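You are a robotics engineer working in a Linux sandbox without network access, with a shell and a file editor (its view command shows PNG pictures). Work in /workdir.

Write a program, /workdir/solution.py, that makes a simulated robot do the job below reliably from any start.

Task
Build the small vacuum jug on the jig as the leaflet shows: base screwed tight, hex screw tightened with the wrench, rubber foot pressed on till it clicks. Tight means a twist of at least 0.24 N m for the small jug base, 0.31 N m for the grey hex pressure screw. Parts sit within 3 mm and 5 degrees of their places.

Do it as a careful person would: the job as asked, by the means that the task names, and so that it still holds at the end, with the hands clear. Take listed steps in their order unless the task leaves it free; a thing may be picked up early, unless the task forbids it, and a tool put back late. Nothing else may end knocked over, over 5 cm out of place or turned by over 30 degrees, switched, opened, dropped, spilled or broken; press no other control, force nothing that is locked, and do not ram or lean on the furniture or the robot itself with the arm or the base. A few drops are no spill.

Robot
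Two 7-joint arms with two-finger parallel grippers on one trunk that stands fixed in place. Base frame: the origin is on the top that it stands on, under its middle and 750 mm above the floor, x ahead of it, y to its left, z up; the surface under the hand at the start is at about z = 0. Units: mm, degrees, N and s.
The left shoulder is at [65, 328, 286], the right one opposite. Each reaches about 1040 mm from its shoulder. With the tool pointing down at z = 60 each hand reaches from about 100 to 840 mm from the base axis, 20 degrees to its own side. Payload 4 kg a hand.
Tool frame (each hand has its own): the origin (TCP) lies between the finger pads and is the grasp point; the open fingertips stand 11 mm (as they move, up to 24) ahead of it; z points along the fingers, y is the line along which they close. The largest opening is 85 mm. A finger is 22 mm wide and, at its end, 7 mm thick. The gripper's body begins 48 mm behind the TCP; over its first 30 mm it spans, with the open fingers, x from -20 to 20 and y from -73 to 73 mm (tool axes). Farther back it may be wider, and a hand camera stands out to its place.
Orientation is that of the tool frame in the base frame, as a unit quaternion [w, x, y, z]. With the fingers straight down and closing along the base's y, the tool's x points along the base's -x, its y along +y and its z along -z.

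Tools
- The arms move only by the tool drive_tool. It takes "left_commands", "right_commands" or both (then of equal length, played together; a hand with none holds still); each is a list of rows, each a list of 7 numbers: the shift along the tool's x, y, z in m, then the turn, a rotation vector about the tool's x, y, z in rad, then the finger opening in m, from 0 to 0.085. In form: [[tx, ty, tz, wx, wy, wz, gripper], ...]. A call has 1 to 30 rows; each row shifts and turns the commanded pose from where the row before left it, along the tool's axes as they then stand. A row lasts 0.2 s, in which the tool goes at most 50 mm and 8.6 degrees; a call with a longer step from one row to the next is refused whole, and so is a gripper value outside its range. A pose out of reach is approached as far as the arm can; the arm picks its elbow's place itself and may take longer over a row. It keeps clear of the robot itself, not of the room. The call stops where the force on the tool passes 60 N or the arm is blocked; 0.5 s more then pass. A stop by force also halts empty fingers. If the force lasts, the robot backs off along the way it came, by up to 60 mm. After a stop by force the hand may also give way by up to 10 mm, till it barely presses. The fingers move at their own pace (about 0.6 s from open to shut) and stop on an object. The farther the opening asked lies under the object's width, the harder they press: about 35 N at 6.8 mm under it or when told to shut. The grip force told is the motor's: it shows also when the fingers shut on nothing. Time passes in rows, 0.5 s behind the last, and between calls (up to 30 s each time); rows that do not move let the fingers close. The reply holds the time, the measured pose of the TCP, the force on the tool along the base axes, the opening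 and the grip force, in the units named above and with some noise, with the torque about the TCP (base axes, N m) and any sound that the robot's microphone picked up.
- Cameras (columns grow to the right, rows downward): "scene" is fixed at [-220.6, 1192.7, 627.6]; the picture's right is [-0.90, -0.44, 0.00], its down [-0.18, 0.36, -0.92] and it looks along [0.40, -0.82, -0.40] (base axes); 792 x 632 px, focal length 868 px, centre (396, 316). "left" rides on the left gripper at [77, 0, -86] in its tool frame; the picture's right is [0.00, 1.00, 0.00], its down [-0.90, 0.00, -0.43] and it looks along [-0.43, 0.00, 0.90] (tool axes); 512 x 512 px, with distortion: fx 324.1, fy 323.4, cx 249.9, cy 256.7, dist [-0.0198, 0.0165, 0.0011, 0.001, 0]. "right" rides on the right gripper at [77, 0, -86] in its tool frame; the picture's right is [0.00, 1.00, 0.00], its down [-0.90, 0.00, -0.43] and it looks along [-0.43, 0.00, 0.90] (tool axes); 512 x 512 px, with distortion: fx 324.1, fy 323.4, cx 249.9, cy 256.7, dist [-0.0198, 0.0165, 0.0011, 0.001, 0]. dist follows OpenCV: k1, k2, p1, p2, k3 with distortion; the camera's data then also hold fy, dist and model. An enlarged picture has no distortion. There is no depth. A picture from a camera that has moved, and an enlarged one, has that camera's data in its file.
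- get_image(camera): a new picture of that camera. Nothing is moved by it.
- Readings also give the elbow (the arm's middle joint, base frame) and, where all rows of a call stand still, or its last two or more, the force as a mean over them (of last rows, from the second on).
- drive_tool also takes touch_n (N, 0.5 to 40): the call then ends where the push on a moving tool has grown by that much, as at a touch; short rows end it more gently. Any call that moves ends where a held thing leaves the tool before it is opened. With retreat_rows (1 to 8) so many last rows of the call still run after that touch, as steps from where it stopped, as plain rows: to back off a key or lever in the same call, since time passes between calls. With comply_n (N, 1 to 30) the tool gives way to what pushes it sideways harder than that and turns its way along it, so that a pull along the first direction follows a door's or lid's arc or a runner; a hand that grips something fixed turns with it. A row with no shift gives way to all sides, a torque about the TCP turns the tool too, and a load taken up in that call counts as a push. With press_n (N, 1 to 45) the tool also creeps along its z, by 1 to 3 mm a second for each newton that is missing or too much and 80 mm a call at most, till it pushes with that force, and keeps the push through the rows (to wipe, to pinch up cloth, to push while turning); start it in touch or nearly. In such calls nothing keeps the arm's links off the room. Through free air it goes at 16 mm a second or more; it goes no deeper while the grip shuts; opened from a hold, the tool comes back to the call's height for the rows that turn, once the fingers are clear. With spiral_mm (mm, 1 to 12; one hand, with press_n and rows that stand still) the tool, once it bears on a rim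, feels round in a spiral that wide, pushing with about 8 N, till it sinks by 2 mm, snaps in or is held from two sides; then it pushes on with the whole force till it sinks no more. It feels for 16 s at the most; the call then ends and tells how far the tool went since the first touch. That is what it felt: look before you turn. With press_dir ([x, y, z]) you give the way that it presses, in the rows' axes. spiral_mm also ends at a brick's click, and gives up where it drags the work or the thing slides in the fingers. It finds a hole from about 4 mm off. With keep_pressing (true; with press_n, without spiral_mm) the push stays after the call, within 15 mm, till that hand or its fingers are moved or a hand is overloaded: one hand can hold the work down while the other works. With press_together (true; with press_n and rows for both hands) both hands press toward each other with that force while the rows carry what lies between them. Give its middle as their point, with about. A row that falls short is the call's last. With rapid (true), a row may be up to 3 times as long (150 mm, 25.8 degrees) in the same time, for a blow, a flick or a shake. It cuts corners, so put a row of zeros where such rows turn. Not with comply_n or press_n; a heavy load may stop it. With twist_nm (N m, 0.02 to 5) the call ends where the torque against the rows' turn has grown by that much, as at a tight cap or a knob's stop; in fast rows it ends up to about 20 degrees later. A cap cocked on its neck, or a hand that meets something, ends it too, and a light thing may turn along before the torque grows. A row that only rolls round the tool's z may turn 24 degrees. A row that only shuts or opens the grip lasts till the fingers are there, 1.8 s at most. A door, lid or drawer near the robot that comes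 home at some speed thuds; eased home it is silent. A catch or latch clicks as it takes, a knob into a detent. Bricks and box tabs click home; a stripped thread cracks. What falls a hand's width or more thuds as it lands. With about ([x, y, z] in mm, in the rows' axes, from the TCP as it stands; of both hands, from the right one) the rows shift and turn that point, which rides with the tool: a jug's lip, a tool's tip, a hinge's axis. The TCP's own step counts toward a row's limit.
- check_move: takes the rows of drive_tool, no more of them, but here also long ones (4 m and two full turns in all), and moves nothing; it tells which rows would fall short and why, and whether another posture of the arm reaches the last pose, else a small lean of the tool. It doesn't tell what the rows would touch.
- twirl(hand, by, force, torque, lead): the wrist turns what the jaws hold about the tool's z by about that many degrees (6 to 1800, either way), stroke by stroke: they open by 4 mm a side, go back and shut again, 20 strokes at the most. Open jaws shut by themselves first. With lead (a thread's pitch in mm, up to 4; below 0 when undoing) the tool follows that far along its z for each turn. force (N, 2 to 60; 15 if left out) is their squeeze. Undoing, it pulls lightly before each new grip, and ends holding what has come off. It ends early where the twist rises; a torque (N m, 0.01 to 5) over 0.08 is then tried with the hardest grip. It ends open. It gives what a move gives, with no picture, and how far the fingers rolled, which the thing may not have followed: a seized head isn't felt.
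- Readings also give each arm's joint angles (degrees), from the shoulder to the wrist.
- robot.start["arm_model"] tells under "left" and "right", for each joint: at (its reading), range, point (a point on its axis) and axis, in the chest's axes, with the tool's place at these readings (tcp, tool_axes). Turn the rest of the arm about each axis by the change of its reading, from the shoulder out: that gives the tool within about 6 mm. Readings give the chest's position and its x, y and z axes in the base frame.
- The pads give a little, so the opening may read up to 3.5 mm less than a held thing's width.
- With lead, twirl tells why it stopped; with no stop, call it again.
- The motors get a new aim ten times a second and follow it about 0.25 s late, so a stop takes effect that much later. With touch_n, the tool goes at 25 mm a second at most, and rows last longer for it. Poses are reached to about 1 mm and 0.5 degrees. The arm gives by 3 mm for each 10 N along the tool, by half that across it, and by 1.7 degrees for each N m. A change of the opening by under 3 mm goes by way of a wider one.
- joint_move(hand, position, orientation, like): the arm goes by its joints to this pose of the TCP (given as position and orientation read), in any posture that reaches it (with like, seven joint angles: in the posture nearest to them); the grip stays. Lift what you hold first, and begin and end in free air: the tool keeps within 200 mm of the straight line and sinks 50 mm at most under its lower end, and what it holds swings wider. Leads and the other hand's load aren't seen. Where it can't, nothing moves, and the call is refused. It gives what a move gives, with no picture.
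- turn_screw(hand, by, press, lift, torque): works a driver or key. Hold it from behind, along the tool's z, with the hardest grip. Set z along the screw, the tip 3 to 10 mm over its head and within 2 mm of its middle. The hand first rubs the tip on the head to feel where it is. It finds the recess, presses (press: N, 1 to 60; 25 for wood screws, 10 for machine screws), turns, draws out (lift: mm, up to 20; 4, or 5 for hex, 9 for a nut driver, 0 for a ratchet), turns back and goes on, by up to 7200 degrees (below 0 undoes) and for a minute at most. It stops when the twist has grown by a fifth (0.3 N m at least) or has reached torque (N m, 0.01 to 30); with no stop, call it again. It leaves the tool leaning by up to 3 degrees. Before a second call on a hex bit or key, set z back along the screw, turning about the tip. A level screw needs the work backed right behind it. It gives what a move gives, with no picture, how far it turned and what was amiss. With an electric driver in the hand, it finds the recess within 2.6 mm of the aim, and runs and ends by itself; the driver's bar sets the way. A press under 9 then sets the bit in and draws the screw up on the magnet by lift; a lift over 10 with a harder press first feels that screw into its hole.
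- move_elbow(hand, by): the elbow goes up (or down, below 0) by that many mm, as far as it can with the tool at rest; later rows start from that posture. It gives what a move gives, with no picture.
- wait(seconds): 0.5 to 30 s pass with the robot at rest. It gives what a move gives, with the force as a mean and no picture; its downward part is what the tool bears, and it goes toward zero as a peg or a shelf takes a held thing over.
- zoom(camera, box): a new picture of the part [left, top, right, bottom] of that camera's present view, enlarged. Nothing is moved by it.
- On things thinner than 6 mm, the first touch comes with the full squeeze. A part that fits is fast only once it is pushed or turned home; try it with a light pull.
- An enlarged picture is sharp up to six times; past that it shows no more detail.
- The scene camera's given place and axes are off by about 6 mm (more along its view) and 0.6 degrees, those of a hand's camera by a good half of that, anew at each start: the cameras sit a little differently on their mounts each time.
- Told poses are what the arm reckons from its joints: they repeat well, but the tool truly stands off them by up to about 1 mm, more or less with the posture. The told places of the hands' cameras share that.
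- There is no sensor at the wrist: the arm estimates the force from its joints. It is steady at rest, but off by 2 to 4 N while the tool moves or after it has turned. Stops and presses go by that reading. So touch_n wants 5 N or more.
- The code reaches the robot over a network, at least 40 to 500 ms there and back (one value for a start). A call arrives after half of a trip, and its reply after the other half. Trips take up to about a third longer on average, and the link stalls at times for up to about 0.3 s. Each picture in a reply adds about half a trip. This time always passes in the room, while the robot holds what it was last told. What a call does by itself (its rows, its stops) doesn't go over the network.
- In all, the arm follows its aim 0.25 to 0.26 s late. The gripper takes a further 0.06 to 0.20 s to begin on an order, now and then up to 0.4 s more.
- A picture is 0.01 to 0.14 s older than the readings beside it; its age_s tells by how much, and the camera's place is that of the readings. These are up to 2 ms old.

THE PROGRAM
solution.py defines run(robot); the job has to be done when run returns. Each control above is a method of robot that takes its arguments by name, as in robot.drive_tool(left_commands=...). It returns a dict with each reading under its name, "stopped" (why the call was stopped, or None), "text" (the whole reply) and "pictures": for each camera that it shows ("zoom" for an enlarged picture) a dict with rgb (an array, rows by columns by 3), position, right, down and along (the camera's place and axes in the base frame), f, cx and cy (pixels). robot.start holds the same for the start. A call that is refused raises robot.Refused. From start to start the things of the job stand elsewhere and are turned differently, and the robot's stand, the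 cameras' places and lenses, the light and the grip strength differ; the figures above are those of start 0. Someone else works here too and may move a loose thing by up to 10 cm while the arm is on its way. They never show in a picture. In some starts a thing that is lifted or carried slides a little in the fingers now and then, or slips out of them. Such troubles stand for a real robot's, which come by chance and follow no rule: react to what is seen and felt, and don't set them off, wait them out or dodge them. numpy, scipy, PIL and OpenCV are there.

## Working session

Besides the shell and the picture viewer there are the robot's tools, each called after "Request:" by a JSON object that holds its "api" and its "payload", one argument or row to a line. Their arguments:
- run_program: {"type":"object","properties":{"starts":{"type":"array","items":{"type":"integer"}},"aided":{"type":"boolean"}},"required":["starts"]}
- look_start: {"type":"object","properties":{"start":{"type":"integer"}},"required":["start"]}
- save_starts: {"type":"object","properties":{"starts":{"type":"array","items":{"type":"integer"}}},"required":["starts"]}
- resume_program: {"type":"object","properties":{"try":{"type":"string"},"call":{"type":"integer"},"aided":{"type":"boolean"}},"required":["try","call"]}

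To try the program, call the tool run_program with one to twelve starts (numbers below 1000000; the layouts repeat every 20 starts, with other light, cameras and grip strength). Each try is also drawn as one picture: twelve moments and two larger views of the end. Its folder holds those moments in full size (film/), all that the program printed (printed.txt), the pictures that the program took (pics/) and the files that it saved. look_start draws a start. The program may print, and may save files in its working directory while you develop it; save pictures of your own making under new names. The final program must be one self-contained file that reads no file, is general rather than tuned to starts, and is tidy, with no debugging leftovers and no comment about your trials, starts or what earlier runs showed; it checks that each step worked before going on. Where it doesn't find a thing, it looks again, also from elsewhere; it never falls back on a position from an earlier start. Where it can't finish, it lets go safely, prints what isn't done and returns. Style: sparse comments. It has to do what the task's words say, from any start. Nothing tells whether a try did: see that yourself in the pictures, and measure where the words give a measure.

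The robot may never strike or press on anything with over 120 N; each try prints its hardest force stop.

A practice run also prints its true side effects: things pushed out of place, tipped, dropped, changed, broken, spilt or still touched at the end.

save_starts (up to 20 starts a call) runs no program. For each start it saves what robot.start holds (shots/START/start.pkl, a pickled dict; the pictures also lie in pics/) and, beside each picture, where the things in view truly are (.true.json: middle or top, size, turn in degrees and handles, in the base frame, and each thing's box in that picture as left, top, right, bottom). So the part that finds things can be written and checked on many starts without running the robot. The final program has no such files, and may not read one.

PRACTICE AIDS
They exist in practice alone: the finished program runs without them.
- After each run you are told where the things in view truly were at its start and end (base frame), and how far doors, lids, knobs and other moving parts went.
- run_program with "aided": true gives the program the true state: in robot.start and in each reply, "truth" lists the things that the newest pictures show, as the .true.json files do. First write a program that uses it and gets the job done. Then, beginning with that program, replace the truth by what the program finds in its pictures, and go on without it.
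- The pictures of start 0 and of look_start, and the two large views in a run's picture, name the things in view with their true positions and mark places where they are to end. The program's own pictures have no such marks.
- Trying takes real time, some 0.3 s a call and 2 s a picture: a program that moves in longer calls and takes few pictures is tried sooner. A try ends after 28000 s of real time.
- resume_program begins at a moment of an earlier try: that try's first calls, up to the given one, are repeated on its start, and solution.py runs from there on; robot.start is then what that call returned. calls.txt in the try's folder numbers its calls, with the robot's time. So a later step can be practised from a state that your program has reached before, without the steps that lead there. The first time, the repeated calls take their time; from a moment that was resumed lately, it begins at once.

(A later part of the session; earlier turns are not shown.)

```bash
cd /workdir && cat src/d_arm.py
```

```text
# Arms

UPPER_ARM, FOREARM, HAND = 420.8, 314.4, 309.7
WIDE_OPEN = 85
CAMERA = shift(77, 0, -86) @ turn(y=-25.5) @ turn(z=90)
ROBOT = np.vstack([lathe((62, 900), (25, 900)) + shoulder * [1, 1, 0] for shoulder in SHOULDERS.values()]
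                  + [hoop(52, 45), lattice(range(-115, 70, 10), (-30, 0, 30), [110])]
                  + [hoop(22, z, 12) + [10 - 0.23 * z, 0, 0] for z in range(150, 800, 50)])


class Trouble(Exception):
    """A step did not work out and may be tried again."""


class Blocked(Trouble):
    """The hand or its fingers did not get where they were sent."""


class Lost(Trouble):
    """The held thing has left the fingers."""


def pointing(yaw, lean=0.0):
    """The tool turned downward; a positive lean lowers its camera's side."""
    return turn(z=yaw) @ turn(y=180 - lean)


def clearance(tool, opening, obstacles):
    """The gap between the hand, taken as spheres, and obstacle points that each stand for a column."""
    tip, half = fingertip(opening), opening / 2
    finger = np.array([[-6, half + 3, tip - 5, 5], [6, half + 3, tip - 5, 5], [0, half + 4, tip - 24, 12],
                       [0, half + 12, tip - 48, 17], [0, 32 + half / 2, -63, 21]])
    body = np.array([[0, 0, -80, 27], [0, 0, -115, 46], [0, 0, -170, 48], [0, 0, -235, 50], [0, 0, -HAND, 65],
                     [78, 0, -98, 26], [60, 0, -160, 40]])
    spheres = np.vstack([finger, finger * [1, -1, 1, 1], body])
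    centres = placed(tool, spheres[:, :3])
    apart = centres[:, None] - obstacles
    apart[..., 2] = np.maximum(apart[..., 2], 0)
    over_bench = centres[-len(body):, 2] - body[:, 3]
    return min((norm(apart, axis=2).min(1, initial=1e3) - spheres[:, 3]).min(), over_bench.min())


class Arm:
    def __init__(self, robot, side):
        self.robot, self.side = robot, side
        self.shoulder = SHOULDERS[side]
        self.outward = 1 if side == "left" else -1
        self.neighbours = ROBOT[norm((ROBOT - self.shoulder)[:, :2], axis=1) > 100]
        self.lens = robot.start["pictures"][side]
        self.mount, self.cast = np.zeros(6), np.zeros(3)
        self.clutter = self.fence = np.zeros((0, 3))
        self.jig = None
        self.jaws = WIDE_OPEN
        self.load_width = None
        self.heard = ""
        self.note(robot.start)

    def note(self, reply):
        self.tool = shift(*reply[f"{self.side}_position"])
        self.tool[:3, :3] = Rotation.from_quat(np.roll(reply[f"{self.side}_orientation"], -1)).as_matrix()
        self.opening = reply[f"{self.side}_opening"]
        self.twist = reply[f"{self.side}_moment"][2]
        self.joints = reply[f"{self.side}_joint angles"]
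        self.heard += "".join(line for line in reply["text"].splitlines() if line.startswith("heard"))

    def facing(self, point):
        """The tool's yaw over a point at which the wrist is in the middle of its roll."""
        return heading(point - self.shoulder) + 180

    def span(self, point):
        return norm((point - self.shoulder)[:2])

    def posture(self, tool):
        wrist = placed(tool, [0, 0, -HAND]) - self.shoulder
        bend = np.arccos(np.clip((wrist @ wrist - UPPER_ARM ** 2 - FOREARM ** 2) / (2 * UPPER_ARM * FOREARM), -1, 1))
        rise = np.arctan2(norm(wrist[:2]), wrist[2]) - np.arctan2(np.sin(bend), UPPER_ARM / FOREARM + np.cos(bend))
        rise, bend = np.degrees([rise, bend])
        rest = inv(turn(z=heading(wrist)) @ turn(y=rise + bend)) @ tool @ turn(z=180)
        swivel, pitch, roll = Rotation.from_matrix(rest[:3, :3]).as_euler("ZYZ", degrees=True)
        return [-self.outward * heading(wrist), rise, 0.0, bend, self.outward * swivel, pitch, self.outward * roll]

    def polar(self, tool):
        """The wrist's bearing and distance from the shoulder, and the tool's height, roll and lean."""
        wrist = placed(tool, [0, 0, -HAND]) - self.shoulder
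        roll = wrap(yaw_of(tool) - heading(wrist) - 180)
        return np.array([heading(wrist), norm(wrist[:2]), tool[2, 3], roll, heading(-tool[2, 2::-2])])

    def from_polar(self, bearing, distance, height, roll=0.0, lean=0.0):
        tool = pointing(bearing + 180 + roll, lean)
        x, y, _ = self.shoulder + placed(turn(z=bearing), [distance, 0, 0]) + HAND * tool[:3, 2]
        return shift(x, y, height) @ tool

    def waypoint(self, bearing, distance, height, roll=0.0, lean=0.0):
        """Like from_polar, but drawn in toward the shoulder where the robot or the room is in the way."""
        tool = self.from_polar(bearing, distance, height, roll, lean)
        if distance > 160 and clearance(tool, WIDE_OPEN, np.vstack([self.neighbours, self.fence])) < 20:
            return self.waypoint(bearing, distance - 10, height, roll, lean)
        return tool

    def strain(self, tool):
        """How awkward a pose is for the arm; infinite if out of its reach."""
        if tool[2, 2] > -0.15 or abs(tool[2, 1]) > 0.15 or self.span(origin(tool)) > 720:
            return np.inf
        bearing, distance, _, roll, lean = self.polar(tool)
        _, _, _, bend, swivel, pitch, _ = self.posture(tool)
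        if not (28 < bend < 141 and pitch < 112 and abs(swivel) < 110 and abs(roll) < 130
                and distance > 130 and abs(bearing) < 150 and lean < 63):
            return np.inf
        return ((distance - 380) / 150) ** 2 + (roll / 80) ** 4 + (bearing / 90) ** 4 + abs(lean) / 9 + (lean / 55) ** 4

    def drive(self, path, pace=40.0, spin=8.0, **options):
        """Goes through the poses, by at most pace and spin a row; tells whether something stopped it."""
        rows, at = [], self.tool
        for goal in path:
            step = step_between(at, goal)
            count = int(max(norm(step[:3]) / pace, norm(step[3:]) / spin)) + 1
            for _ in range(count):
                row = step_between(np.eye(4), inv(at) @ nudged(at, step / count))
                rows.append(np.r_[row[:3] / 1000, np.radians(row[3:]), self.jaws / 1000].tolist())
                at = nudged(at, step / count)
        for first in range(0, len(rows), 30):
            reply = self.robot.drive_tool(**{f"{self.side}_commands": rows[first:first + 30]}, **options)
            self.note(reply)
            if self.load_width and self.opening < self.load_width - 6:
                self.load_width = None
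                raise Lost("a part slipped out of the fingers")
            if reply["stopped"]:
                return True
        return False

    def reach(self, goal, path=(), **options):
        """Like drive, but corrects what is left over and insists on arriving."""
        stopped = self.drive([*path, goal], **options)
        if not stopped and norm(step_between(self.tool, goal)) > 1.5:
            self.drive([goal], **options)
        if norm(step_between(self.tool, goal)) > 4:
            raise Blocked(f"the {self.side} hand did not get where it was sent")

    def rise(self, height, **options):
        if self.tool[2, 3] < height - 2:
            self.drive([shift(z=height - self.tool[2, 3]) @ self.tool], **options)

    def arc(self, goal, height):
        """A swing about the shoulder that bulges past the straight line no more than it must."""
        start, end = self.polar(self.tool), self.polar(goal)
        start[2], end[2] = max(start[2], height), max(end[2], height)
        way = abs(end - start)
        count = int(max(np.hypot(way[0] * 9, norm(way[1:3])) / 36, (way[0] + way[3] + way[4]) / 7.5)) + 2
        points, chord = np.linspace(start, end, count)[1:], np.linspace(origin(self.tool), origin(goal), count)[1:]
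        bulge = [self.span(origin(self.from_polar(*point))) - self.span(straight) for point, straight in zip(points, chord)]
        points[:, 1] -= np.maximum(np.minimum(bulge, points[:, 1] - 280), 0)
        return [self.waypoint(*point) for point in points[:-1]] + [self.from_polar(*end)]

    def travel(self, goal, skyline, gap):
        """Goes up a gap over the skyline and any clutter on the way, swings about the shoulder and comes down."""
        track = np.array([origin(tool)[:2] for tool in self.arc(goal, skyline + gap)])
        passed = norm(self.clutter[:, None, :2] - track, axis=2).min(1) < 100
        height = self.clutter[passed, 2].max(initial=skyline) + gap
        self.rise(height)
        *path, above = self.arc(goal, height)
        self.reach(above, path)
        if goal[2, 3] < height:
            self.reach(goal, touch_n=12)

    def roll_to(self, goal):
        self.drive([self.tool @ turn(z=part * (self.polar(self.tool)[3] - self.polar(goal)[3])) for part in (0.5, 1)],
                   spin=23)

    def set_jaws(self, opening):
        self.jaws = float(np.clip(opening, 0, WIDE_OPEN))
        self.note(self.robot.drive_tool(**{f"{self.side}_commands": [[0.0] * 6 + [self.jaws / 1000]]}))

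    def close_on(self, width):
        self.set_jaws(width - 10)
        if abs(self.opening - width) > 2.5:
            self.set_jaws(width + 16)
            raise Blocked("the fingers did not close on the part")
        self.load_width = width

    def let_go(self):
        self.load_width = None
        self.set_jaws(self.jaws + 22)

    def steady_twist(self):
        readings = []
        for _ in range(3):
            self.note(self.robot.wait(seconds=1.0))
            readings.append(self.twist)
        return np.mean(readings)

    def look(self, point=None, radius=None):
        """The camera's whole view, or the part of it around a point."""
        half, middle = 256, np.array([256, 256])
        if point is not None:
            seen = placed(inv(self.tool @ CAMERA), point)
            half = int(np.clip(self.lens["f"] * radius / seen[2], 60, 256))
            middle = self.lens["f"] * seen[:2] / seen[2] + [self.lens["cx"], self.lens["cy"]]
        middle = np.clip(middle, half, 512 - half).astype(int)
        reply = self.robot.zoom(camera=self.side, box=np.r_[middle - half, middle + half].tolist())
        return View(reply["pictures"]["zoom"], self.mount, self.cast, self.tool, self.opening)

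    def lookout(self, bearing, distance=256, height=390):
        return self.waypoint(self.outward * bearing, distance, height, lean=-10)

    def unfold(self):
        """Brings the arm from any high pose to its parking place, elbow up."""
        bearing, distance, _, roll, lean = self.polar(self.tool)
        self.drive([self.from_polar(bearing, min(distance, 340), 400, roll, lean)])
        goal = self.lookout(30)
        quaternion = np.roll(Rotation.from_matrix(goal[:3, :3]).as_quat(), 1)
        try:
            self.note(self.robot.joint_move(hand=self.side, position=origin(goal).tolist(),
                                            orientation=quaternion.tolist(), like=np.array(self.posture(goal)).tolist()))
        except self.robot.Refused:
            self.travel(goal, 350, 40)

    def park(self):
        if norm(step_between(self.tool, self.lookout(30))) > 10:
            self.travel(self.lookout(30), 250, 40)
            if abs(self.joints[2]) > 25:
                self.unfold()

    def look_around(self, point, radius):
        """Views of the bench around a point from three sides."""
        bearing, distance = np.clip(heading(point - self.shoulder), -130, 130), np.clip(self.span(point) - 60, 240, 540)
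        self.jaws, views = WIDE_OPEN, []
        for side in (-1, 0, 1):
            self.travel(self.waypoint(bearing + side * np.degrees(120 / distance), distance, 330, 30 * side), 250, 50)
            views.append(self.look(point, radius))
        return views

    def sweep(self, bearings=(-72, -38, -4, 30), **stand):
        self.jaws, views = WIDE_OPEN, []
        for bearing in bearings:
            self.travel(self.lookout(bearing, **stand), 250, 50)
            views.append(self.look())
        return views
```

```bash
cd /workdir && cat src/a_geo.py src/b_shapes.py src/c_vision.py
```

```text
"""Builds the small vacuum jug on its jig. Lengths in mm, angles in degrees, poses as 4 x 4 matrices."""
from collections import defaultdict
from contextlib import suppress
from dataclasses import dataclass
from functools import cache, partial
from itertools import product

import cv2
import numpy as np
from numpy.linalg import inv, norm
from scipy.ndimage import maximum_filter1d, uniform_filter1d
from scipy.optimize import least_squares
from scipy.spatial.transform import Rotation


# Geometry

def shift(x=0.0, y=0.0, z=0.0):
    pose = np.eye(4)
    pose[:3, 3] = x, y, z
    return pose


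def turn(x=0.0, y=0.0, z=0.0):
    pose = np.eye(4)
    pose[:3, :3] = cv2.Rodrigues(np.radians([x, y, z]))[0]
    return pose


def origin(pose):
    return pose[:3, 3]


def heading(vector):
    return np.degrees(np.arctan2(vector[1], vector[0]))


def yaw_of(pose):
    return heading(pose[:, 1]) - 90


def tilt_of(pose):
    return np.degrees(np.arccos(np.clip(pose[2, 2], -1, 1)))


def upright(pose):
    return tilt_of(pose) < 8


def sideways(pose):
    return 8 <= tilt_of(pose) < 170


def wrap(angle, period=360):
    return (angle + period / 2) % period - period / 2


def placed(pose, points):
    return np.asarray(points, float) @ pose[:3, :3].T + origin(pose)


def nudged(pose, step):
    """Shifts a pose and turns it about its own origin, both in base axes."""
    return shift(*(origin(pose) + step[:3])) @ turn(*step[3:6]) @ shift(*-origin(pose)) @ pose


def step_between(first, second):
    spin = Rotation.from_matrix(second[:3, :3] @ first[:3, :3].T).as_rotvec(degrees=True)
    return np.r_[origin(second) - origin(first), spin]


def alike(first, second):
    return norm(origin(first) - origin(second)) < 25 and abs(tilt_of(first) - tilt_of(second)) < 20


def ramp(value, zero, one):
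    return np.clip((value - zero) / (one - zero), 0, 1)


def hoop(radius, z, count=48):
    angle = np.linspace(0, 2 * np.pi, count, endpoint=False)
    return np.c_[radius * np.cos(angle), radius * np.sin(angle), np.full(count, z)]


def disc(radius, z):
    return np.vstack([hoop(radius, z, 12), hoop(radius / 2, z, 6)])


def lathe(*profile, count=48):
    return np.vstack([hoop(radius, z, count) for radius, z in profile])


def depth_within(solid, points):
    """How far each point lies within the solid's footprint; below 0 outside it."""
    hull = cv2.convexHull(solid[:, :2].astype(np.float32))
    return np.array([cv2.pointPolygonTest(hull, (x, y), True) for x, y, _ in points])


def lattice(*axes):
    return np.stack(np.meshgrid(*axes, indexing="ij"), -1).reshape(-1, len(axes)).astype(float)


# What things look like

@dataclass
class Shape:
    """A thing standing on its origin: convex solids, rims seen from above, and spots with their colours."""
    solids: list
    rims: list
    spots: list
    least: float = 0.0  # score that a sighting needs
    period: int = 0
    under: tuple = ()  # rims seen from below


HANDLE = np.array([[x, y, z] for x in (-6.5, 6.5) for y, z in
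                   ((28, 8), (50, 12), (59, 20), (61, 32), (61, 48), (54.5, 65), (36, 85))])
SPOUT = np.array([[side * x, y, z] for side in (-1, 1) for x, y, z in ((9, -26, 0), (5, -36, 0), (2, -38.5, 0), (3, -28, 22))])
BAR = placed(shift(z=65) @ turn(y=90), lathe(*[(7, z) for z in range(-100, 101, 10)], count=24))
PINS = np.array([[-11.8, 42.3, 0], [11.8, 42.3, 0]])
PLATE_X, PLATE_Y = (-54.5, 54.5), (-59.4, 74.4)

SHAPES = {
    "jig": Shape(
        [lattice(PLATE_X, PLATE_Y, [9.5])],
        [hoop(5, 124)],
        [("pale", lattice((-46, -20, 20, 46), (-51, -15, 20, 66), [10])),
         ("-pale", np.vstack([lattice((-64, 64), (-45, 7, 60), [10]), lattice((-40, 0, 40), (-69, 84), [10])])),
         ("pin", PINS + [0, 0, 24])], 0.05, 360),
    "shell": Shape(
        [lathe((23.2, 0), (28.2, 22), (35.7, 87), (36, 95), (31.5, 106.5)), HANDLE, SPOUT],
        [hoop(31, 106.5)],
        [("dark", np.vstack([hoop(27, 106, 12), disc(22, 30)])), ("black", disc(26, 106)),
         ("-dark", hoop(55, 70, 16)), ("dark", np.array([[0, 46, 70], [0, 56, 50], [0, 59, 30], [0, 52, 10]]))],
        0.05, 360),
    "ring": Shape(
        [lathe((20.4, 0), (21.5, 1), (21.5, 4.8), (20.4, 6))],
        [hoop(12.25, 4.8)],
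        [("pale", hoop(17, 6, 12)), ("-pale", disc(6, 6))], 0.1),
    "liner": Shape(
        [lathe((17.5, 14), (26, 32), (28.5, 45), (28.5, 105), (25.5, 116), (21, 121), (11, 125)),
         lathe((16.5, 0), (16.5, 14))],
        [hoop(2, 131.5)],
        [("pale", disc(18, 119)), ("-plain", disc(12, 121)), ("-pale", hoop(40, 105, 16))], 0.06),
    "cushion": Shape(
        [lathe((21.5, -0.5), (21.5, 9.5), (17, 14.5))],
        [hoop(17, 14.5)],
        [("red", disc(15, 14)), ("bench", hoop(32, 7, 16))], 0.08, under=(hoop(5, 0),)),
    "base": Shape(
        [lathe((34, 0), (35.7, 4), (35.7, 16), (34.7, 34), (30, 46), (26, 52)),
         lathe((25.5, 52), (25.5, 72), (24.7, 75.7))],
        [hoop(22.7, 75.7), hoop(9.5, 69)],
        [("charcoal", np.vstack([hoop(19, 75, 10), hoop(30, 15, 10)])), ("-dark", hoop(48, 30, 16))], 0.08),
    "screw": Shape(
        [lathe((15.4, 11), (15.4, 22), count=6), lathe((8, 0), (9, 2), (9, 11))],
        [hoop(15.4, 22, 6)],
        [("pale", disc(9, 22)), ("bench", hoop(25, 15, 16))], 0.15, 60, under=(hoop(8, 0),)),
    "wrench": Shape(
        [BAR, lathe((21.3, 0), (21.3, 28)), lathe((18.3, 28), (18.3, 61))],
        [hoop(14.6, 61.7)],
        [("pale", lattice(np.linspace(-92, 92, 14), [0], [66])),
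         ("-pale", np.vstack([lattice((-80, -45, 45, 80), (-18, 18), [65]), lattice((-112, 112), (-3, 3), [65])]))],
        0.09, 180),
    "foot": Shape(
        [lathe((28.5, 0.3), (29, 6), (29, 19), (27.2, 21.8))],
        [hoop(27.2, 21.8)],
        [("pale", disc(23, 22)), ("plain", disc(14, 22)), ("bench", hoop(40, 11, 16))], 0.14,
        under=(hoop(26, 0), hoop(23, 15))),
}

# How a fallen part may lie, as its tilt and its spin about its own axis; on its side comes first.
FALLS = {"shell": [(83, -22), (83, 202)], "liner": [(90, 0)], "cushion": [(90, 0), (180, 0)], "base": [(102, 0)],
         "screw": [(90, 90), (61, 90), (180, 90)], "wrench": [(95, 90), (150, 90)], "foot": [(90, 0), (180, 0)]}


def toppled(shape, tilt, spin):
    """The stance of a thing that has fallen over, with spots within and around its footprint."""
    rest = turn(y=tilt) @ turn(z=spin) @ shift(z=-shape.solids[0][:, 2].mean())
    rest[2, 3] -= placed(rest, np.vstack(shape.solids))[:, 2].min()
    solids = [placed(rest, solid) for solid in shape.solids]
    cells = np.random.default_rng(0).permutation(lattice(range(-120, 121, 3), range(-120, 121, 3), [0]))
    depths = np.array([depth_within(solid, cells) for solid in solids])
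    cells[:, 2] = np.array([solid[:, 2].mean() for solid in solids])[depths.argmax(0)]
    inner = placed(inv(rest), cells[depths[0] > 0.35 * depths[0].max()][:32])
    outer = placed(inv(rest), cells[abs(depths.max(0) + 9) < 6][:48])
    return rest, [(shape.spots[0][0], inner), ("bench", outer)], 360 if sideways(rest) else shape.period


@cache
def stances(name):
    """The ways a thing may rest, each as its pose at the base origin, its spots and its period of turning."""
    shape = SHAPES[name]
    found = [(np.eye(4), shape.spots, shape.period)]
    if name == "ring":
        found.append((shift(z=34), shape.spots + [("blue", disc(6, 8))], 0))
    return found + [toppled(shape, tilt, spin) for tilt, spin in FALLS.get(name, [])]


# Vision

SHOULDERS = {"left": np.array([60, 330, 285.8]), "right": np.array([60, -330, 285.8])}
BENCH_X, BENCH_Y = np.arange(-132, 720, 4), np.arange(-640, 720, 4)
BENCH = lattice(BENCH_X, BENCH_Y, [0])
FLOOR = -750


def fingertip(opening):
    """How far the fingertips stand ahead of the TCP."""
    return float(np.interp(opening, [0, 27, 43, 58, 72, 85], [24, 23.3, 21.8, 19.3, 15.7, 11]))


def robot_solids(tool, opening):
    yield placed(tool, lattice((-40, 22), (-75, 75), [-58]))
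    for side in (-1, 1):
        tip = lattice((-12, 12), side * (opening / 2 + np.array([-1, 9])), [fingertip(opening) + 1])
        root = lattice((-13, 13), side * (opening / 2 + np.array([-4, 16])), [-52])
        yield placed(tool, np.vstack([tip, root]))
    for shoulder in SHOULDERS.values():
        yield lathe((50, 0), (55, 330)) + shoulder * [1, 1, 0]
    yield np.vstack([lathe((52, 0), (52, 45)), lattice((-115, 68), (-30, 30), [105])])


class View:
    """A picture without distortion from a hand camera, corrected for its mount's error and its colour cast."""

    def __init__(self, picture, mount, cast, tool, opening):
        self.rgb = picture["rgb"].astype(np.float32)
        self.focal = picture["f"]
        self.centre = np.array([picture["cx"], picture["cy"]]) - 0.5
        self.told = shift(*picture["position"])
        axes = np.c_[picture["right"], picture["down"], picture["along"]]
        self.told[:3, :3] = Rotation.from_matrix(axes).as_matrix()
        self.remount(mount)
        self.recolour(cast)
        self.soft = cv2.GaussianBlur(16 * np.sqrt(self.rgb + 4), (0, 0), 1)
        self.clear = np.ones(self.rgb.shape[:2], np.float32)
        for solid in robot_solids(tool, opening):
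            if placed(self.inward, solid)[:, 2].min() > 5:
                cv2.fillConvexPoly(self.clear, cv2.convexHull(self.project(solid).astype(np.int32)), 0)

    def remount(self, mount):
        self.inward = inv(self.told @ shift(*mount[:3]) @ turn(*mount[3:]))

    def project(self, points):
        x, y, z = self.inward[:3, :3] @ points.reshape(-1, 3).T + self.inward[:3, 3:]
        scale = self.focal / np.maximum(z, 5)
        return np.c_[self.centre[0] + scale * x, self.centre[1] + scale * y].reshape(*points.shape[:-1], 2)

    @staticmethod
    def sample(image, pixels):
        """Reads an image at an array of rows of pixels; outside it reads 0."""
        chunks = np.array_split(np.clip(pixels, -9, 9999).astype(np.float32), len(pixels) // 30000 + 1)
        return np.concatenate([cv2.remap(image, chunk, None, cv2.INTER_LINEAR) for chunk in chunks])

    def recolour(self, cast):
        smooth = cv2.GaussianBlur(self.rgb, (0, 0), 1)
        red, green, blue = cv2.split(np.log(smooth + 8) - np.float32(cast))
        warm, cool = red - green, blue - green
        bench = ramp(warm, -0.05, -0.1) * ramp(cool, 0.08, 0)
        level = smooth[..., 1] / (np.median(smooth[warm < -0.2, 1]) if (warm < -0.2).mean() > 0.1 else 75)
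        grey = ramp(abs(warm), 0.2, 0.11) * ramp(cool, 0.28, 0.16)
        black = ramp(level, 0.42, 0.25)
        rough = cv2.blur(abs(green - cv2.blur(green, (7, 7))), (7, 7))
        tinted = ramp(cool, 0.18, 0.3)
        speck = ramp(cv2.morphologyEx(green, cv2.MORPH_BLACKHAT, np.ones((9, 9))), 0.25, 0.5)
        self.colours = {
            "bench": bench * (1 - black), "pale": grey * (1 - bench) * ramp(level, 0.85, 1.25), "black": black,
            "charcoal": grey * ramp(level, 1.2, 0.9) * ramp(level, 0.12, 0.25),
            "dark": np.maximum(black, grey * ramp(level, 1.2, 0.9)), "red": ramp(warm, 0.5, 0.68),
            "blue": tinted, "pin": cv2.dilate(np.maximum(tinted, speck), np.ones((5, 5))),
            "plain": ramp(rough, 0.035, 0.015)}

    def shows(self, points):
        return self.sample(self.clear, self.project(points)[:, None])[:, 0] > 0.9

    def outline(self, shape, pose):
        """The shape's visible edges: points in its own frame, their pixels and their normals in the picture."""
        covered = np.zeros_like(self.clear)
        loops = []
        for solid in shape.solids:
            pixels = self.project(placed(pose, solid)).astype(np.float32)
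            order = cv2.convexHull(pixels, returnPoints=False)[:, 0]
            cv2.fillConvexPoly(covered, pixels[order].round().astype(np.int32), 1)
            loops.append(solid[order])
        outer = self.clear * (1 - cv2.erode(covered, np.ones((5, 5))))
        eye = origin(inv(self.inward @ pose))
        rims = [] if abs(eye[2]) < 0.5 * norm(eye) else shape.rims if eye[2] > 0 else shape.under
        found = []
        for loop, shown in [(loop, outer) for loop in loops] + [(rim, self.clear) for rim in rims]:
            loop = np.vstack([loop, loop[:1]])
            sides = np.diff(self.project(placed(pose, loop)), axis=0)
            run = np.r_[0, np.cumsum(norm(sides, axis=1) + 1e-6)]
            stops = np.linspace(0, run[-1], int(np.clip(run[-1] / 5, 16, 200)) + 2)[1:-1]
            points = np.stack([np.interp(stops, run, column) for column in loop.T], 1)
            along = sides[np.searchsorted(run, stops) - 1]
            normals = along[:, ::-1] * [1, -1] / (norm(along, axis=1, keepdims=True) + 1e-9)
            pixels = self.project(placed(pose, points))
            keep = self.sample(shown, pixels[None])[0] > 0.99
            found.append(np.c_[points, pixels, normals][keep & (abs(pixels - 255.5) < 250).all(1)])
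        return np.split(np.vstack(found), [3, 5], axis=1)

    def contrast(self, pixels, normals, reach):
        """Edge strength from 0 to 1 along each normal, at half-pixel steps from -reach to reach."""
        spots = pixels[:, None] + np.arange(-reach - 0.5, reach + 0.6, 0.5)[:, None] * normals[:, None]
        shades = self.sample(self.soft, np.clip(spots, 0, len(self.soft) - 1))
        slope = np.square(shades[:, 2:] - shades[:, :-2]).sum(2) ** 0.75
        return slope / (slope + 12)


def colour_match(views, spots, pose, offsets):
    """How well the views show the spots' colours, for the pose shifted by each of the offsets."""
    total, count = np.zeros(len(offsets)), np.full(len(offsets), 0.4)
    for view in views:
        seen = np.flatnonzero(view.shows(placed(pose, spots[0][1]).mean(0) + offsets))
        if not len(seen):
            continue
        score, weight = 1, 1
        for colour, points in spots:
            pixels = view.project(offsets[seen, None] + placed(pose, points))
            clear = view.sample(view.clear, pixels)
            share = (view.sample(view.colours[colour.lstrip("-")], pixels) * clear).sum(1) / (clear.sum(1) + 1e-3)
            score *= 0.05 + 0.95 * (1 - share if colour.startswith("-") else share)
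            weight = np.minimum(weight, clear.mean(1))
        total[seen] += score * weight ** 2
        count[seen] += weight ** 2
    return total / count


def edge_match(views, shape, pose, spread):
    """Lays the outline on the edges near a pose, which may be nudged by up to each row of spread either way."""
    slopes, outlines = [], []
    for view in views:
        points, pixels, normals = view.outline(shape, pose)
        if len(points) >= 12:
            points, pixels, normals = (rows[::len(points) * len(views) // 500 + 1] for rows in (points, pixels, normals))
            moved = [view.project(placed(nudged(pose, step / 50), points)) - pixels for step in spread]
            slopes.append(50 * (np.array(moved) * normals).sum(2))
            outlines.append((view, pixels, normals))
    if not slopes:
        return pose, 0.0
    slopes = np.hstack(slopes)
    reach = int(min(abs(slopes).sum(0).max(), 120)) + 8
    contrast = np.vstack([view.contrast(pixels, normals, reach) for view, pixels, normals in outlines])
    contrast -= uniform_filter1d(contrast, 33)
    count = (41, 25, 13, 7, 5)[len(spread) - 1]
    grid = lattice(*[np.linspace(-1, 1, count)] * len(spread))
    rows = np.arange(len(contrast), dtype=np.float32)[:, None].repeat(len(grid), 1)
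    best = np.zeros(len(spread))
    for scale in (1, 0.35, 0.12, 0.04):
        blurred = maximum_filter1d(contrast, 2 * int(1.4 * scale * np.median(norm(slopes, axis=0)) / (count - 1)) + 1)
        trials = np.clip(best + scale * grid, -1, 1)
        columns = np.float32(2 * slopes.T) @ np.float32(trials.T) + 2 * reach
        scores = cv2.remap(blurred, columns, rows, cv2.INTER_LINEAR).mean(0)
        best = trials[scores.argmax()]
    return nudged(pose, best @ spread), float(scores.max())


def fit(views, shape, pose, spread):
    pose, _ = edge_match(views, shape, pose, spread)
    return edge_match(views, shape, pose, spread / 4)


def refit(views, name, pose, reach, doubt=0):
    """Fits a resting thing anew, within reach of the pose and turned from it by up to doubt."""
    shape = SHAPES[name]
    spread = np.diag([reach, reach, 0, 0, 0, 9])[[0, 1, 5] if shape.period or sideways(pose) else [0, 1]]
    if doubt and not sideways(pose):
        pose, _ = edge_match(views, shape, pose, spread)
        turned = [edge_match(views, shape, pose @ turn(z=yaw), spread) for yaw in range(-doubt, doubt, 15)]
        pose, _ = max(turned, key=lambda match: match[1])
    return fit(views, shape, pose, spread)


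def fit_held(view, name, pose, tool, slips):
    """Fits a part that may have slid and swung between the pads; slips are pairs of depth and angle to start from."""
    shape, across, up, still = SHAPES[name], tool[:3, 1], np.array([0, 0, 1]), np.zeros(3)
    along, lever = np.cross(across, up), origin(pose) - placed(tool, [0, 0, 10])
    swing = np.r_[np.radians(np.cross(across, lever)), across]
    spread = np.array([np.r_[2 * along, still], np.r_[across, still], np.r_[2.5 * up, still], 3 * swing, np.r_[still, 3 * up]])
    matches = []
    for depth, angle in slips:
        start = shift(z=-depth) @ tool @ shift(z=10) @ turn(y=angle) @ shift(z=-10) @ inv(tool) @ pose
        start, _ = edge_match([view], shape, start, spread[:3 if depth else 2] * (2 if angle else 1))
        if shape.period:
            start, _ = edge_match([view], shape, start, spread[4:] * shape.period / 60)
        found, score = fit([view], shape, start, spread[:5 if shape.period else 4] * [1, 1, depth != 0, 1, 1, 1])
        matches.append((found, score * (max(0.9 - 0.01 * abs(depth), 0.8) - 0.003 * abs(angle) if depth else 1)))
    return max(matches, key=lambda match: match[1])


def fit_askew(views, name, seat):
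    """Fits a part that has caught over its seat, however it is tilted and turned."""
    shape = SHAPES[name]
    middle = shift(z=shape.solids[0][:, 2].mean())
    spread = np.diag([12, 12, 12, 12, 12, 0])[:5]
    tilts = [turn(*tilt) for tilt in lattice(*[range(-45, 46, 15)] * 2) if norm(tilt) < 50]
    matches = [edge_match(views, shape, seat @ middle @ shift(z=9) @ tilt @ inv(middle), spread[:3]) for tilt in tilts]
    matches = [fit(views, shape, pose, spread * 0.7) for pose, _ in sorted(matches, key=lambda match: -match[1])[:4]]
    pose, score = max(matches, key=lambda match: match[1])
    return pose, score * colour_match(views, shape.spots[:1], pose, np.zeros((1, 3)))[0]


def candidates(views, name, places, stance):
    """Where among the places a thing may rest in a stance, as pairs of score and pose."""
    rest, spots, period = stance
    colour, points = spots[0]
    core = placed(rest, points)[::3] * ([0.15, 0.15, 1] if period else 1)
    likely = places[colour_match(views, [(colour, core)], np.eye(4), places) > 0.12]
    if not len(likely):
        return
    yaws = np.arange(0, period if period > 60 else 1, 8 if name in ("jig", "wrench") else 15)
    scores = np.array([colour_match(views, spots, turn(z=yaw) @ rest, likely) for yaw in yaws])
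    tries, apart, turned = (10, 12, 40) if sideways(rest) else (4, 20, 360)
    enough = max(0.1, 0.4 * scores.max())
    for _ in range(tries):
        which, where = np.unravel_index(scores.argmax(), scores.shape)
        if scores[which, where] < enough:
            return
        scores[np.ix_(abs(wrap(yaws - yaws[which])) < turned, norm(likely - likely[where], axis=1) < apart)] = 0
        pose = shift(*likely[where]) @ turn(z=yaws[which]) @ rest
        showing = [view for view in views if view.shows(placed(pose, points)).any()]
        if sideways(rest):
            pose, _ = refit(showing, name, pose, 14)
        pose, edges = refit(showing, name, pose, 7, {"screw": 30, "shell": 180}.get(name, 0))
        yield edges * colour_match(showing, spots, pose, np.zeros((1, 3)))[0], pose


def calibrate(views, jig):
    """Solves a camera's mounting error together with the jig's pose."""
    plate = Shape(SHAPES["jig"].solids, [], [])

    def state(values):
        for view in views:
            view.remount(values[:6])
        return nudged(jig, [*values[6:8], 0, 0, 0, values[8]])

    def misses(values):
        pose = state(values)
        off = [((view.project(placed(pose, points)) - edges) * normals).sum(1) for view, points, edges, normals in marks]
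        return np.concatenate(off + [values[:6] * [0.3, 0.3, 0.2, 3, 3, 3]])

    values = np.zeros(9)
    for shape, reach in ((plate, 30), (plate, 10), (SHAPES["jig"], 5), (SHAPES["jig"], 2)):
        pose, marks = state(values), []
        for view in views:
            points, pixels, normals = view.outline(shape, pose)
            if len(points) >= 12:
                offsets = view.contrast(pixels, normals, reach).argmax(1) / 2 - reach
                marks.append((view, points, pixels + offsets[:, None] * normals, normals))
        values = least_squares(misses, values, loss="cauchy", f_scale=max(0.7, reach / 4), max_nfev=30).x
    return values[:6], state(values)


def colour_cast(views, jig):
    """What a camera makes of the jig's white plate."""
    spots = placed(jig, SHAPES["jig"].spots[0][1])
    shades = np.log(np.vstack([view.sample(cv2.blur(view.rgb, (7, 7)), view.project(spots)[None])[0] for view in views]) + 8)
    return np.median(shades - shades[:, 1:2], axis=0)


def surroundings(views):
    """Points as high as whatever covers the bench may be, and a fence of points where the unknown room begins."""
    cells = lattice(BENCH_X[::3], BENCH_Y[::3], [0])
    seen, bare = np.zeros((2, len(cells)), bool)
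    for view in views:
        shown = view.shows(cells)
        seen |= shown
        bare |= shown & (view.sample(view.colours["bench"], view.project(cells)[:, None])[:, 0] > 0.9)
    covered = (~bare).reshape(len(BENCH_X[::3]), -1).astype(np.uint8)
    cells[:, 2] = np.minimum(24 * cv2.distanceTransform(covered, cv2.DIST_L2, 5).ravel() - 12, 270)
    low, high = np.quantile(cells[bare, :2], [0.002, 0.998], axis=0)
    cells[((cells[:, :2] < low) | (cells[:, :2] > high)).any(1), 2] = FLOOR
    fence = [lattice([high[0]], BENCH_Y[::8], [900]), lattice(BENCH_X[::8], (low[1] - 200, high[1] + 200), [900])]
    return cells[seen & ~bare | (cells[:, 2] == FLOOR)], np.vstack(fence)
```

```bash
cd /workdir && cat dev/shim.py dev/lg.sh mk.sh dev/ed.py; ls runs | tail -15
```

```text
# ---- dev shim
import pickle as _pk, json as _js, traceback as _tb, time as _tm
np.set_printoptions(suppress=True,precision=1,linewidth=200,floatmode='fixed')
_N={'small jug shell':'shell','small seal ring':'ring','small glass liner':'liner','red rubber cushion':'cushion','small jug base':'base','grey hex pressure screw':'screw','grey rubber foot':'foot','bench socket wrench':'wrench'}
class _G: elbow=999;tw=[];strokes=[];pecks={};rel={};pos={};T={};T0={};log=[];zooms=0;recs=[];calls=0;t=0;depth=0;job=None;last=None;notes=[]
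def _log(*a): _G.log.append(f"[{_G.calls} {_G.t:.0f}s] "+' '*_G.depth+' '.join(str(x) for x in a))
def _true(n):
    t=_G.T.get(n)
    return f"T{n[:3]}{[int(c) for c in t['centre']]} y{t['yaw']:.0f} t{t['tilt']} z{t['foot_top_z'][0]:.0f}" if t else ''
def _p(T): return f"{origin(T)} y{yaw_of(T):.1f} t{tilt_of(T):.0f}"
class _Robot:
    def __init__(s,r): s.r=r;s.start=r.start;s.Refused=r.Refused;s.see(r.start)
    def see(s,rep):
        if 'truth' in rep:
            for t in (rep['truth']['things'] if isinstance(rep['truth'],dict) else rep['truth']):
                _G.T[_N.get(t['name'],t['name'])]=t;_G.T0.setdefault(t['name'],t)
        _G.t=rep.get('time',_G.t)
        j=_G.job
        if 'truth' in rep and j:
            for t in (rep['truth']['things'] if isinstance(rep['truth'],dict) else rep['truth']):
                n=_N.get(t['name'],t['name']);c=np.array(t['centre'],float)
                if n==j.held:
                    if j.arm.side+'_position' in rep:
                        T=shift(*rep[j.arm.side+'_position']);T[:3,:3]=Rotation.from_quat(np.roll(rep[j.arm.side+'_orientation'],-1)).as_matrix()
                        rel=np.r_[placed(inv(T),c),t['tilt']]
                        if n in _G.rel and norm((rel-_G.rel[n])[:3])>2.4:_log('SLIDE',n,rel-_G.rel[n],'tool',origin(T));_G.notes.append(f'slide {n} {(rel-_G.rel[n]).round().astype(int)}');_G.rel[n]=rel
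                        _G.rel.setdefault(n,rel)
                    _G.pos.pop(n,None)
                else:
                    _G.rel.pop(n,None)
                    if n in _G.pos and norm(c-_G.pos[n])>4 and c[2]<75 and not j.arm.load_width:_log('MOVED',n,c-_G.pos[n],_true(n),'tool',origin(j.arm.tool));_G.notes.append(f'moved {n} {norm(c-_G.pos[n]):.0f}')
                    _G.pos[n]=c
    def __getattr__(s,n):
        def f(**k):
            _G.calls+=1
            if _tm.process_time()-_G.t0>700: raise RuntimeError('cpu')
            rep=getattr(s.r,n)(**k);s.see(rep);_G.zooms+=n=='zoom'
            known=('position','orientation','wrist_force','moment','opening','grip_force','joint angles','elbow','chest','time:','joints allow','mean force','stops so far')
            if n=='wait':_G.tw.append(rep[_G.job.arm.side+'_moment'][2])
            if n!='zoom':
                _G.last=rep
                for h in ('left','right'):
                    if h+'_elbow' in rep and rep[h+'_elbow'][2]<_G.elbow:
                        _G.elbow=rep[h+'_elbow'][2]
                        if _G.elbow<300:_log('ELBOW',h,rep[h+'_elbow'],rep[h+'_position'],rep[h+'_joint angles'])
                ex=[l.split('; the commanded')[0][:200].replace('the force on the tool changed by as much as was asked','touch').replace('the torque grew by the amount asked','twist').replace('stopped in row ','r').replace(' (left hand)','').replace(' (right hand)','') for l in rep['text'].split('\n') if not any(q in l.split(':')[0]+':' for q in known)]
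                if ex and _G.job:
                    h=_G.job.arm.side;_log('!',ex,rep[h+'_position'],'F',rep[h+'_wrist_force'],'Mz',rep[h+'_moment'][2],'op',rep[h+'_opening'],_true(_G.job.held))
            return rep
        return f
def _wrap(cls,name,after=None):
    f=getattr(cls,name)
    def g(s,*a,**k):
        _G.depth+=1
        try: r=f(s,*a,**k)
        except Trouble as e: _G.depth-=1;_log('EXC',name,a[:1] if a and isinstance(a[0],str) else '',repr(e));raise
        _G.depth-=1
        if after: after(s,r,*a,**k)
        return r
    setattr(cls,name,g)
def _rec(kind,s,n,before,after): _G.recs.append(dict(kind=kind,name=n,zoom=_G.zooms-1,mount=s.arm.mount,opening=s.arm.opening,side=s.arm.side,tool=s.arm.tool,before=before,after=after,true=_G.T.get(n)))
_em=edge_match
def edge_match(*a):
    r=_em(*a);_G.fit=r;return r
_sight=Job.sight
def _s(s,n,*a,**k):
    b=s.things[n].copy();r=_sight(s,n,*a,**k);_rec('sight',s,n,b,_G.fit);_log('sight',n,r,f'{_G.fit[1]:.2f}',_p(_G.fit[0]),'d',step_between(b,_G.fit[0])[[0,1,2,5]],_true(n),'z#',_G.zooms-1);return r
Job.sight=_s
_cg=Job.check_grip
def _c(s,*a,**k):
    n=s.held;b=s.arm.tool@s.grip;_G.fits=[]
    try: r=_cg(s,*a,**k)
    except Trouble: _rec('hand',s,n,b,(b,0));_log('inhand FAIL',n,[int(100*q[1]) for q in _G.fits],_true(n),'z#',_G.zooms-1);raise
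    _rec('hand',s,n,b,(s.arm.tool@s.grip,max(q[1] for q in _G.fits)));R=turn(z=-yaw_of(s.arm.tool))[:3,:3]
    f=lambda p:np.r_[R@step_between(b,p)[:3],(R@step_between(b,p)[3:])[1:]]
    _log('inhand',n,_p(b),[int(100*q[1]) for q in _G.fits],'used',f(s.arm.tool@s.grip),_true(n),'z#',_G.zooms-1);return r
_ft=fit;_G.fits=[]
def fit(*a):
    r=_ft(*a);_G.fits.append(r);return r
Job.check_grip=_c
_wrap(Job,'measure_jig',lambda s,r,a,*b:_log('jig',a.side,_p(a.jig),a.mount.round(2).tolist()))
_lk=Arm.look
def _l(s,*a):
    v=_lk(s,*a);v.rec=dict(zoom=_G.zooms-1,mount=s.mount,tool=s.tool,opening=s.opening,side=s.side);return v
Arm.look=_l
_sp=Job.sightings;_G.spots=[]
def _spot(s,n,views,near,radius,strictness,fallen=True):
    _G.cand=[];th={q:p.copy() for q,p in s.things.items()};r=_sp(s,n,views,near,radius,strictness,fallen)
    _G.spots.append(dict(name=n,views=[v.rec for v in views],a=(near,radius) if strictness<1 else (),k=dict(strictness=strictness,fallen=fallen),things=th,clutter=s.clutter,doubts=list(s.doubts[n]),true=_G.T.get(n),found=r[0] if r else None))
    _log('spot',n,radius,_p(r[0]) if r else None,[f'{100*c[0]:.0f}t{tilt_of(c[1]):.0f}' for c in _G.cand[:4]],_true(n),'#',len(_G.spots)-1);return r
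Job.sightings=_spot
_wrap(Job,'plan',lambda s,r,n,p,*a:p is s.things[n] and (_log('plan',n,f'{r.cost:.1f}',r.arm.side,'pick',r.arm.polar(s.things[n]@inv(r.grip)),'place',r.arm.polar(r.target@inv(r.grip)),_p(r.target)) if r.arm else _log('plan',n,None)))
_wrap(Job,'route',lambda s,r,n,*a:r[1] or _G.notes.append(f'via {n} {tilt_of(s.things[n]):.0f}>{tilt_of(r[0].target):.0f}'))
_wrap(Job,'set_down',lambda s,r,p:_log('set',_p(p),[_true(n) for n in s.things if s.things[n] is p]))
_wrap(Job,'take',lambda s,r,n,*a:_log('took',n,'op',s.arm.opening,np.array(s.arm.joints).round().astype(int),_true(n)))
_wrap(Job,'free_hand',lambda s,r:_log('freed'))
_wrap(Job,'pick',lambda s,r,n,*a,**k:_log('picked',n,'op',s.arm.opening,'gf',_G.last[s.arm.side+'_grip_force'],np.array(s.arm.joints).round().astype(int)))
_wrap(Job,'lower',lambda s,r,t,*a,**k:_log('lowered',s.held,r,origin(s.arm.tool@s.grip)-origin(t),_true(s.held)))
_wrap(Job,'stroke',lambda s,r,n,*a,**k:_G.strokes.append(n[0]+str(int(100*r))) or _log('stroke',n,np.round(r,2).tolist(),_G.tw[-6:],_true(n),_true('screw') if n=='wrench' else ''))
_wrap(Job,'feel_height',lambda s,r,n,*a:_log('top',n,round(r,1),_true(n)))
_wrap(Job,'search',lambda s,r,n,*a:_G.notes.append('search '+n))
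for _n in ('reach','close_on','drive'): _wrap(Arm,_n)
_cd=candidates
def candidates(*a):
    c=list(_cd(*a));_G.cand=sorted(_G.cand+c,key=lambda p:-p[0]);return c
_ji=Job.__init__
def _init(s,r): _ji(s,r);_G.job=s
Job.__init__=_init
_run=run
def run(robot):
    t0=_G.t0=_tm.process_time()
    try: _run(_Robot(robot))
    except Exception: _log(_tb.format_exc());print(_tb.format_exc()[-400:])
    open('log.txt','w').write('\n'.join(_G.log)+'\n');_pk.dump(_G.recs,open('recs.pkl','wb'));_pk.dump(_G.spots,open('spots.pkl','wb'))
    if _G.T0:_js.dump(_G.T0,open('truth.json','w'))
    _js.dump([a.mount.tolist() for a in _G.job.arms],open('mounts.json','w'))
    print('elbow',int(_G.elbow),'cpu',round(_tm.process_time()-t0),_G.notes,*_G.strokes)
#!/bin/bash
# lg.sh RUN FROM_PATTERN N [grep -v pattern]
sed -n "/$2/,\$p" /workdir/runs/$1/log.txt | grep -v "${4:-EXC pick\|EXC set_down\|EXC reach\|picked\|freed\|None$}" | sed -E "s/ +/ /g; s/F \[[^]]*\] Mz [-0-9.]+ //; s/hand out of reach, approached as far as the arm can: row [0-9]+ //; s/\(1 is at the shoulder\)//; s/([0-9])\.[0-9]([] ,])/\1\2/g" | cut -c1-200 | head -$3
#!/bin/bash
cd /workdir; cat src/*.py > solution.py; [ "$1" = final ] || cat dev/shim.py >> solution.py; python3 -m pyflakes solution.py 2>/dev/null | grep -v redefinition; python3 -c "import solution"; wc -l solution.py
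def sub(f,a,b):
    f={'G':'src/a_geo.py','S':'src/b_shapes.py','V':'src/c_vision.py','A':'src/d_arm.py','J':'src/e_job.py','H':'dev/shim.py'}.get(f,f)
    s=open('/workdir/'+f).read(); assert s.count(a)==1,(f,s.count(a),a); open('/workdir/'+f,'w').write(s.replace(a,b))
def func(f,name,new):
    """replace a def (function or method) by name"""
    import re
    f='/workdir/'+{'G':'src/a_geo.py','S':'src/b_shapes.py','V':'src/c_vision.py','A':'src/d_arm.py','J':'src/e_job.py'}[f]
    L=open(f).read().split('\n');i,=[k for k,l in enumerate(L) if re.match(r'\s*def '+name+r'\(',l)]
    ind=len(L[i])-len(L[i].lstrip());j=i+1
    while j<len(L) and (not L[j].strip() or len(L[j])-len(L[j].lstrip())>ind):j+=1
    while not L[j-1].strip():j-=1
    if not new.strip():
        while not L[j].strip():j+=1
        L[i:j]=[]
    else: L[i:j]=new.strip('\n').split('\n')
    open(f,'w').write('\n'.join(L))
026_start57
027_start44
027_start46
027_start48
027_start57
028_start31
028_start38
028_start40
028_start57
028_start60
028_start61
028_start63
028_start65
028_start69
028_start70
```

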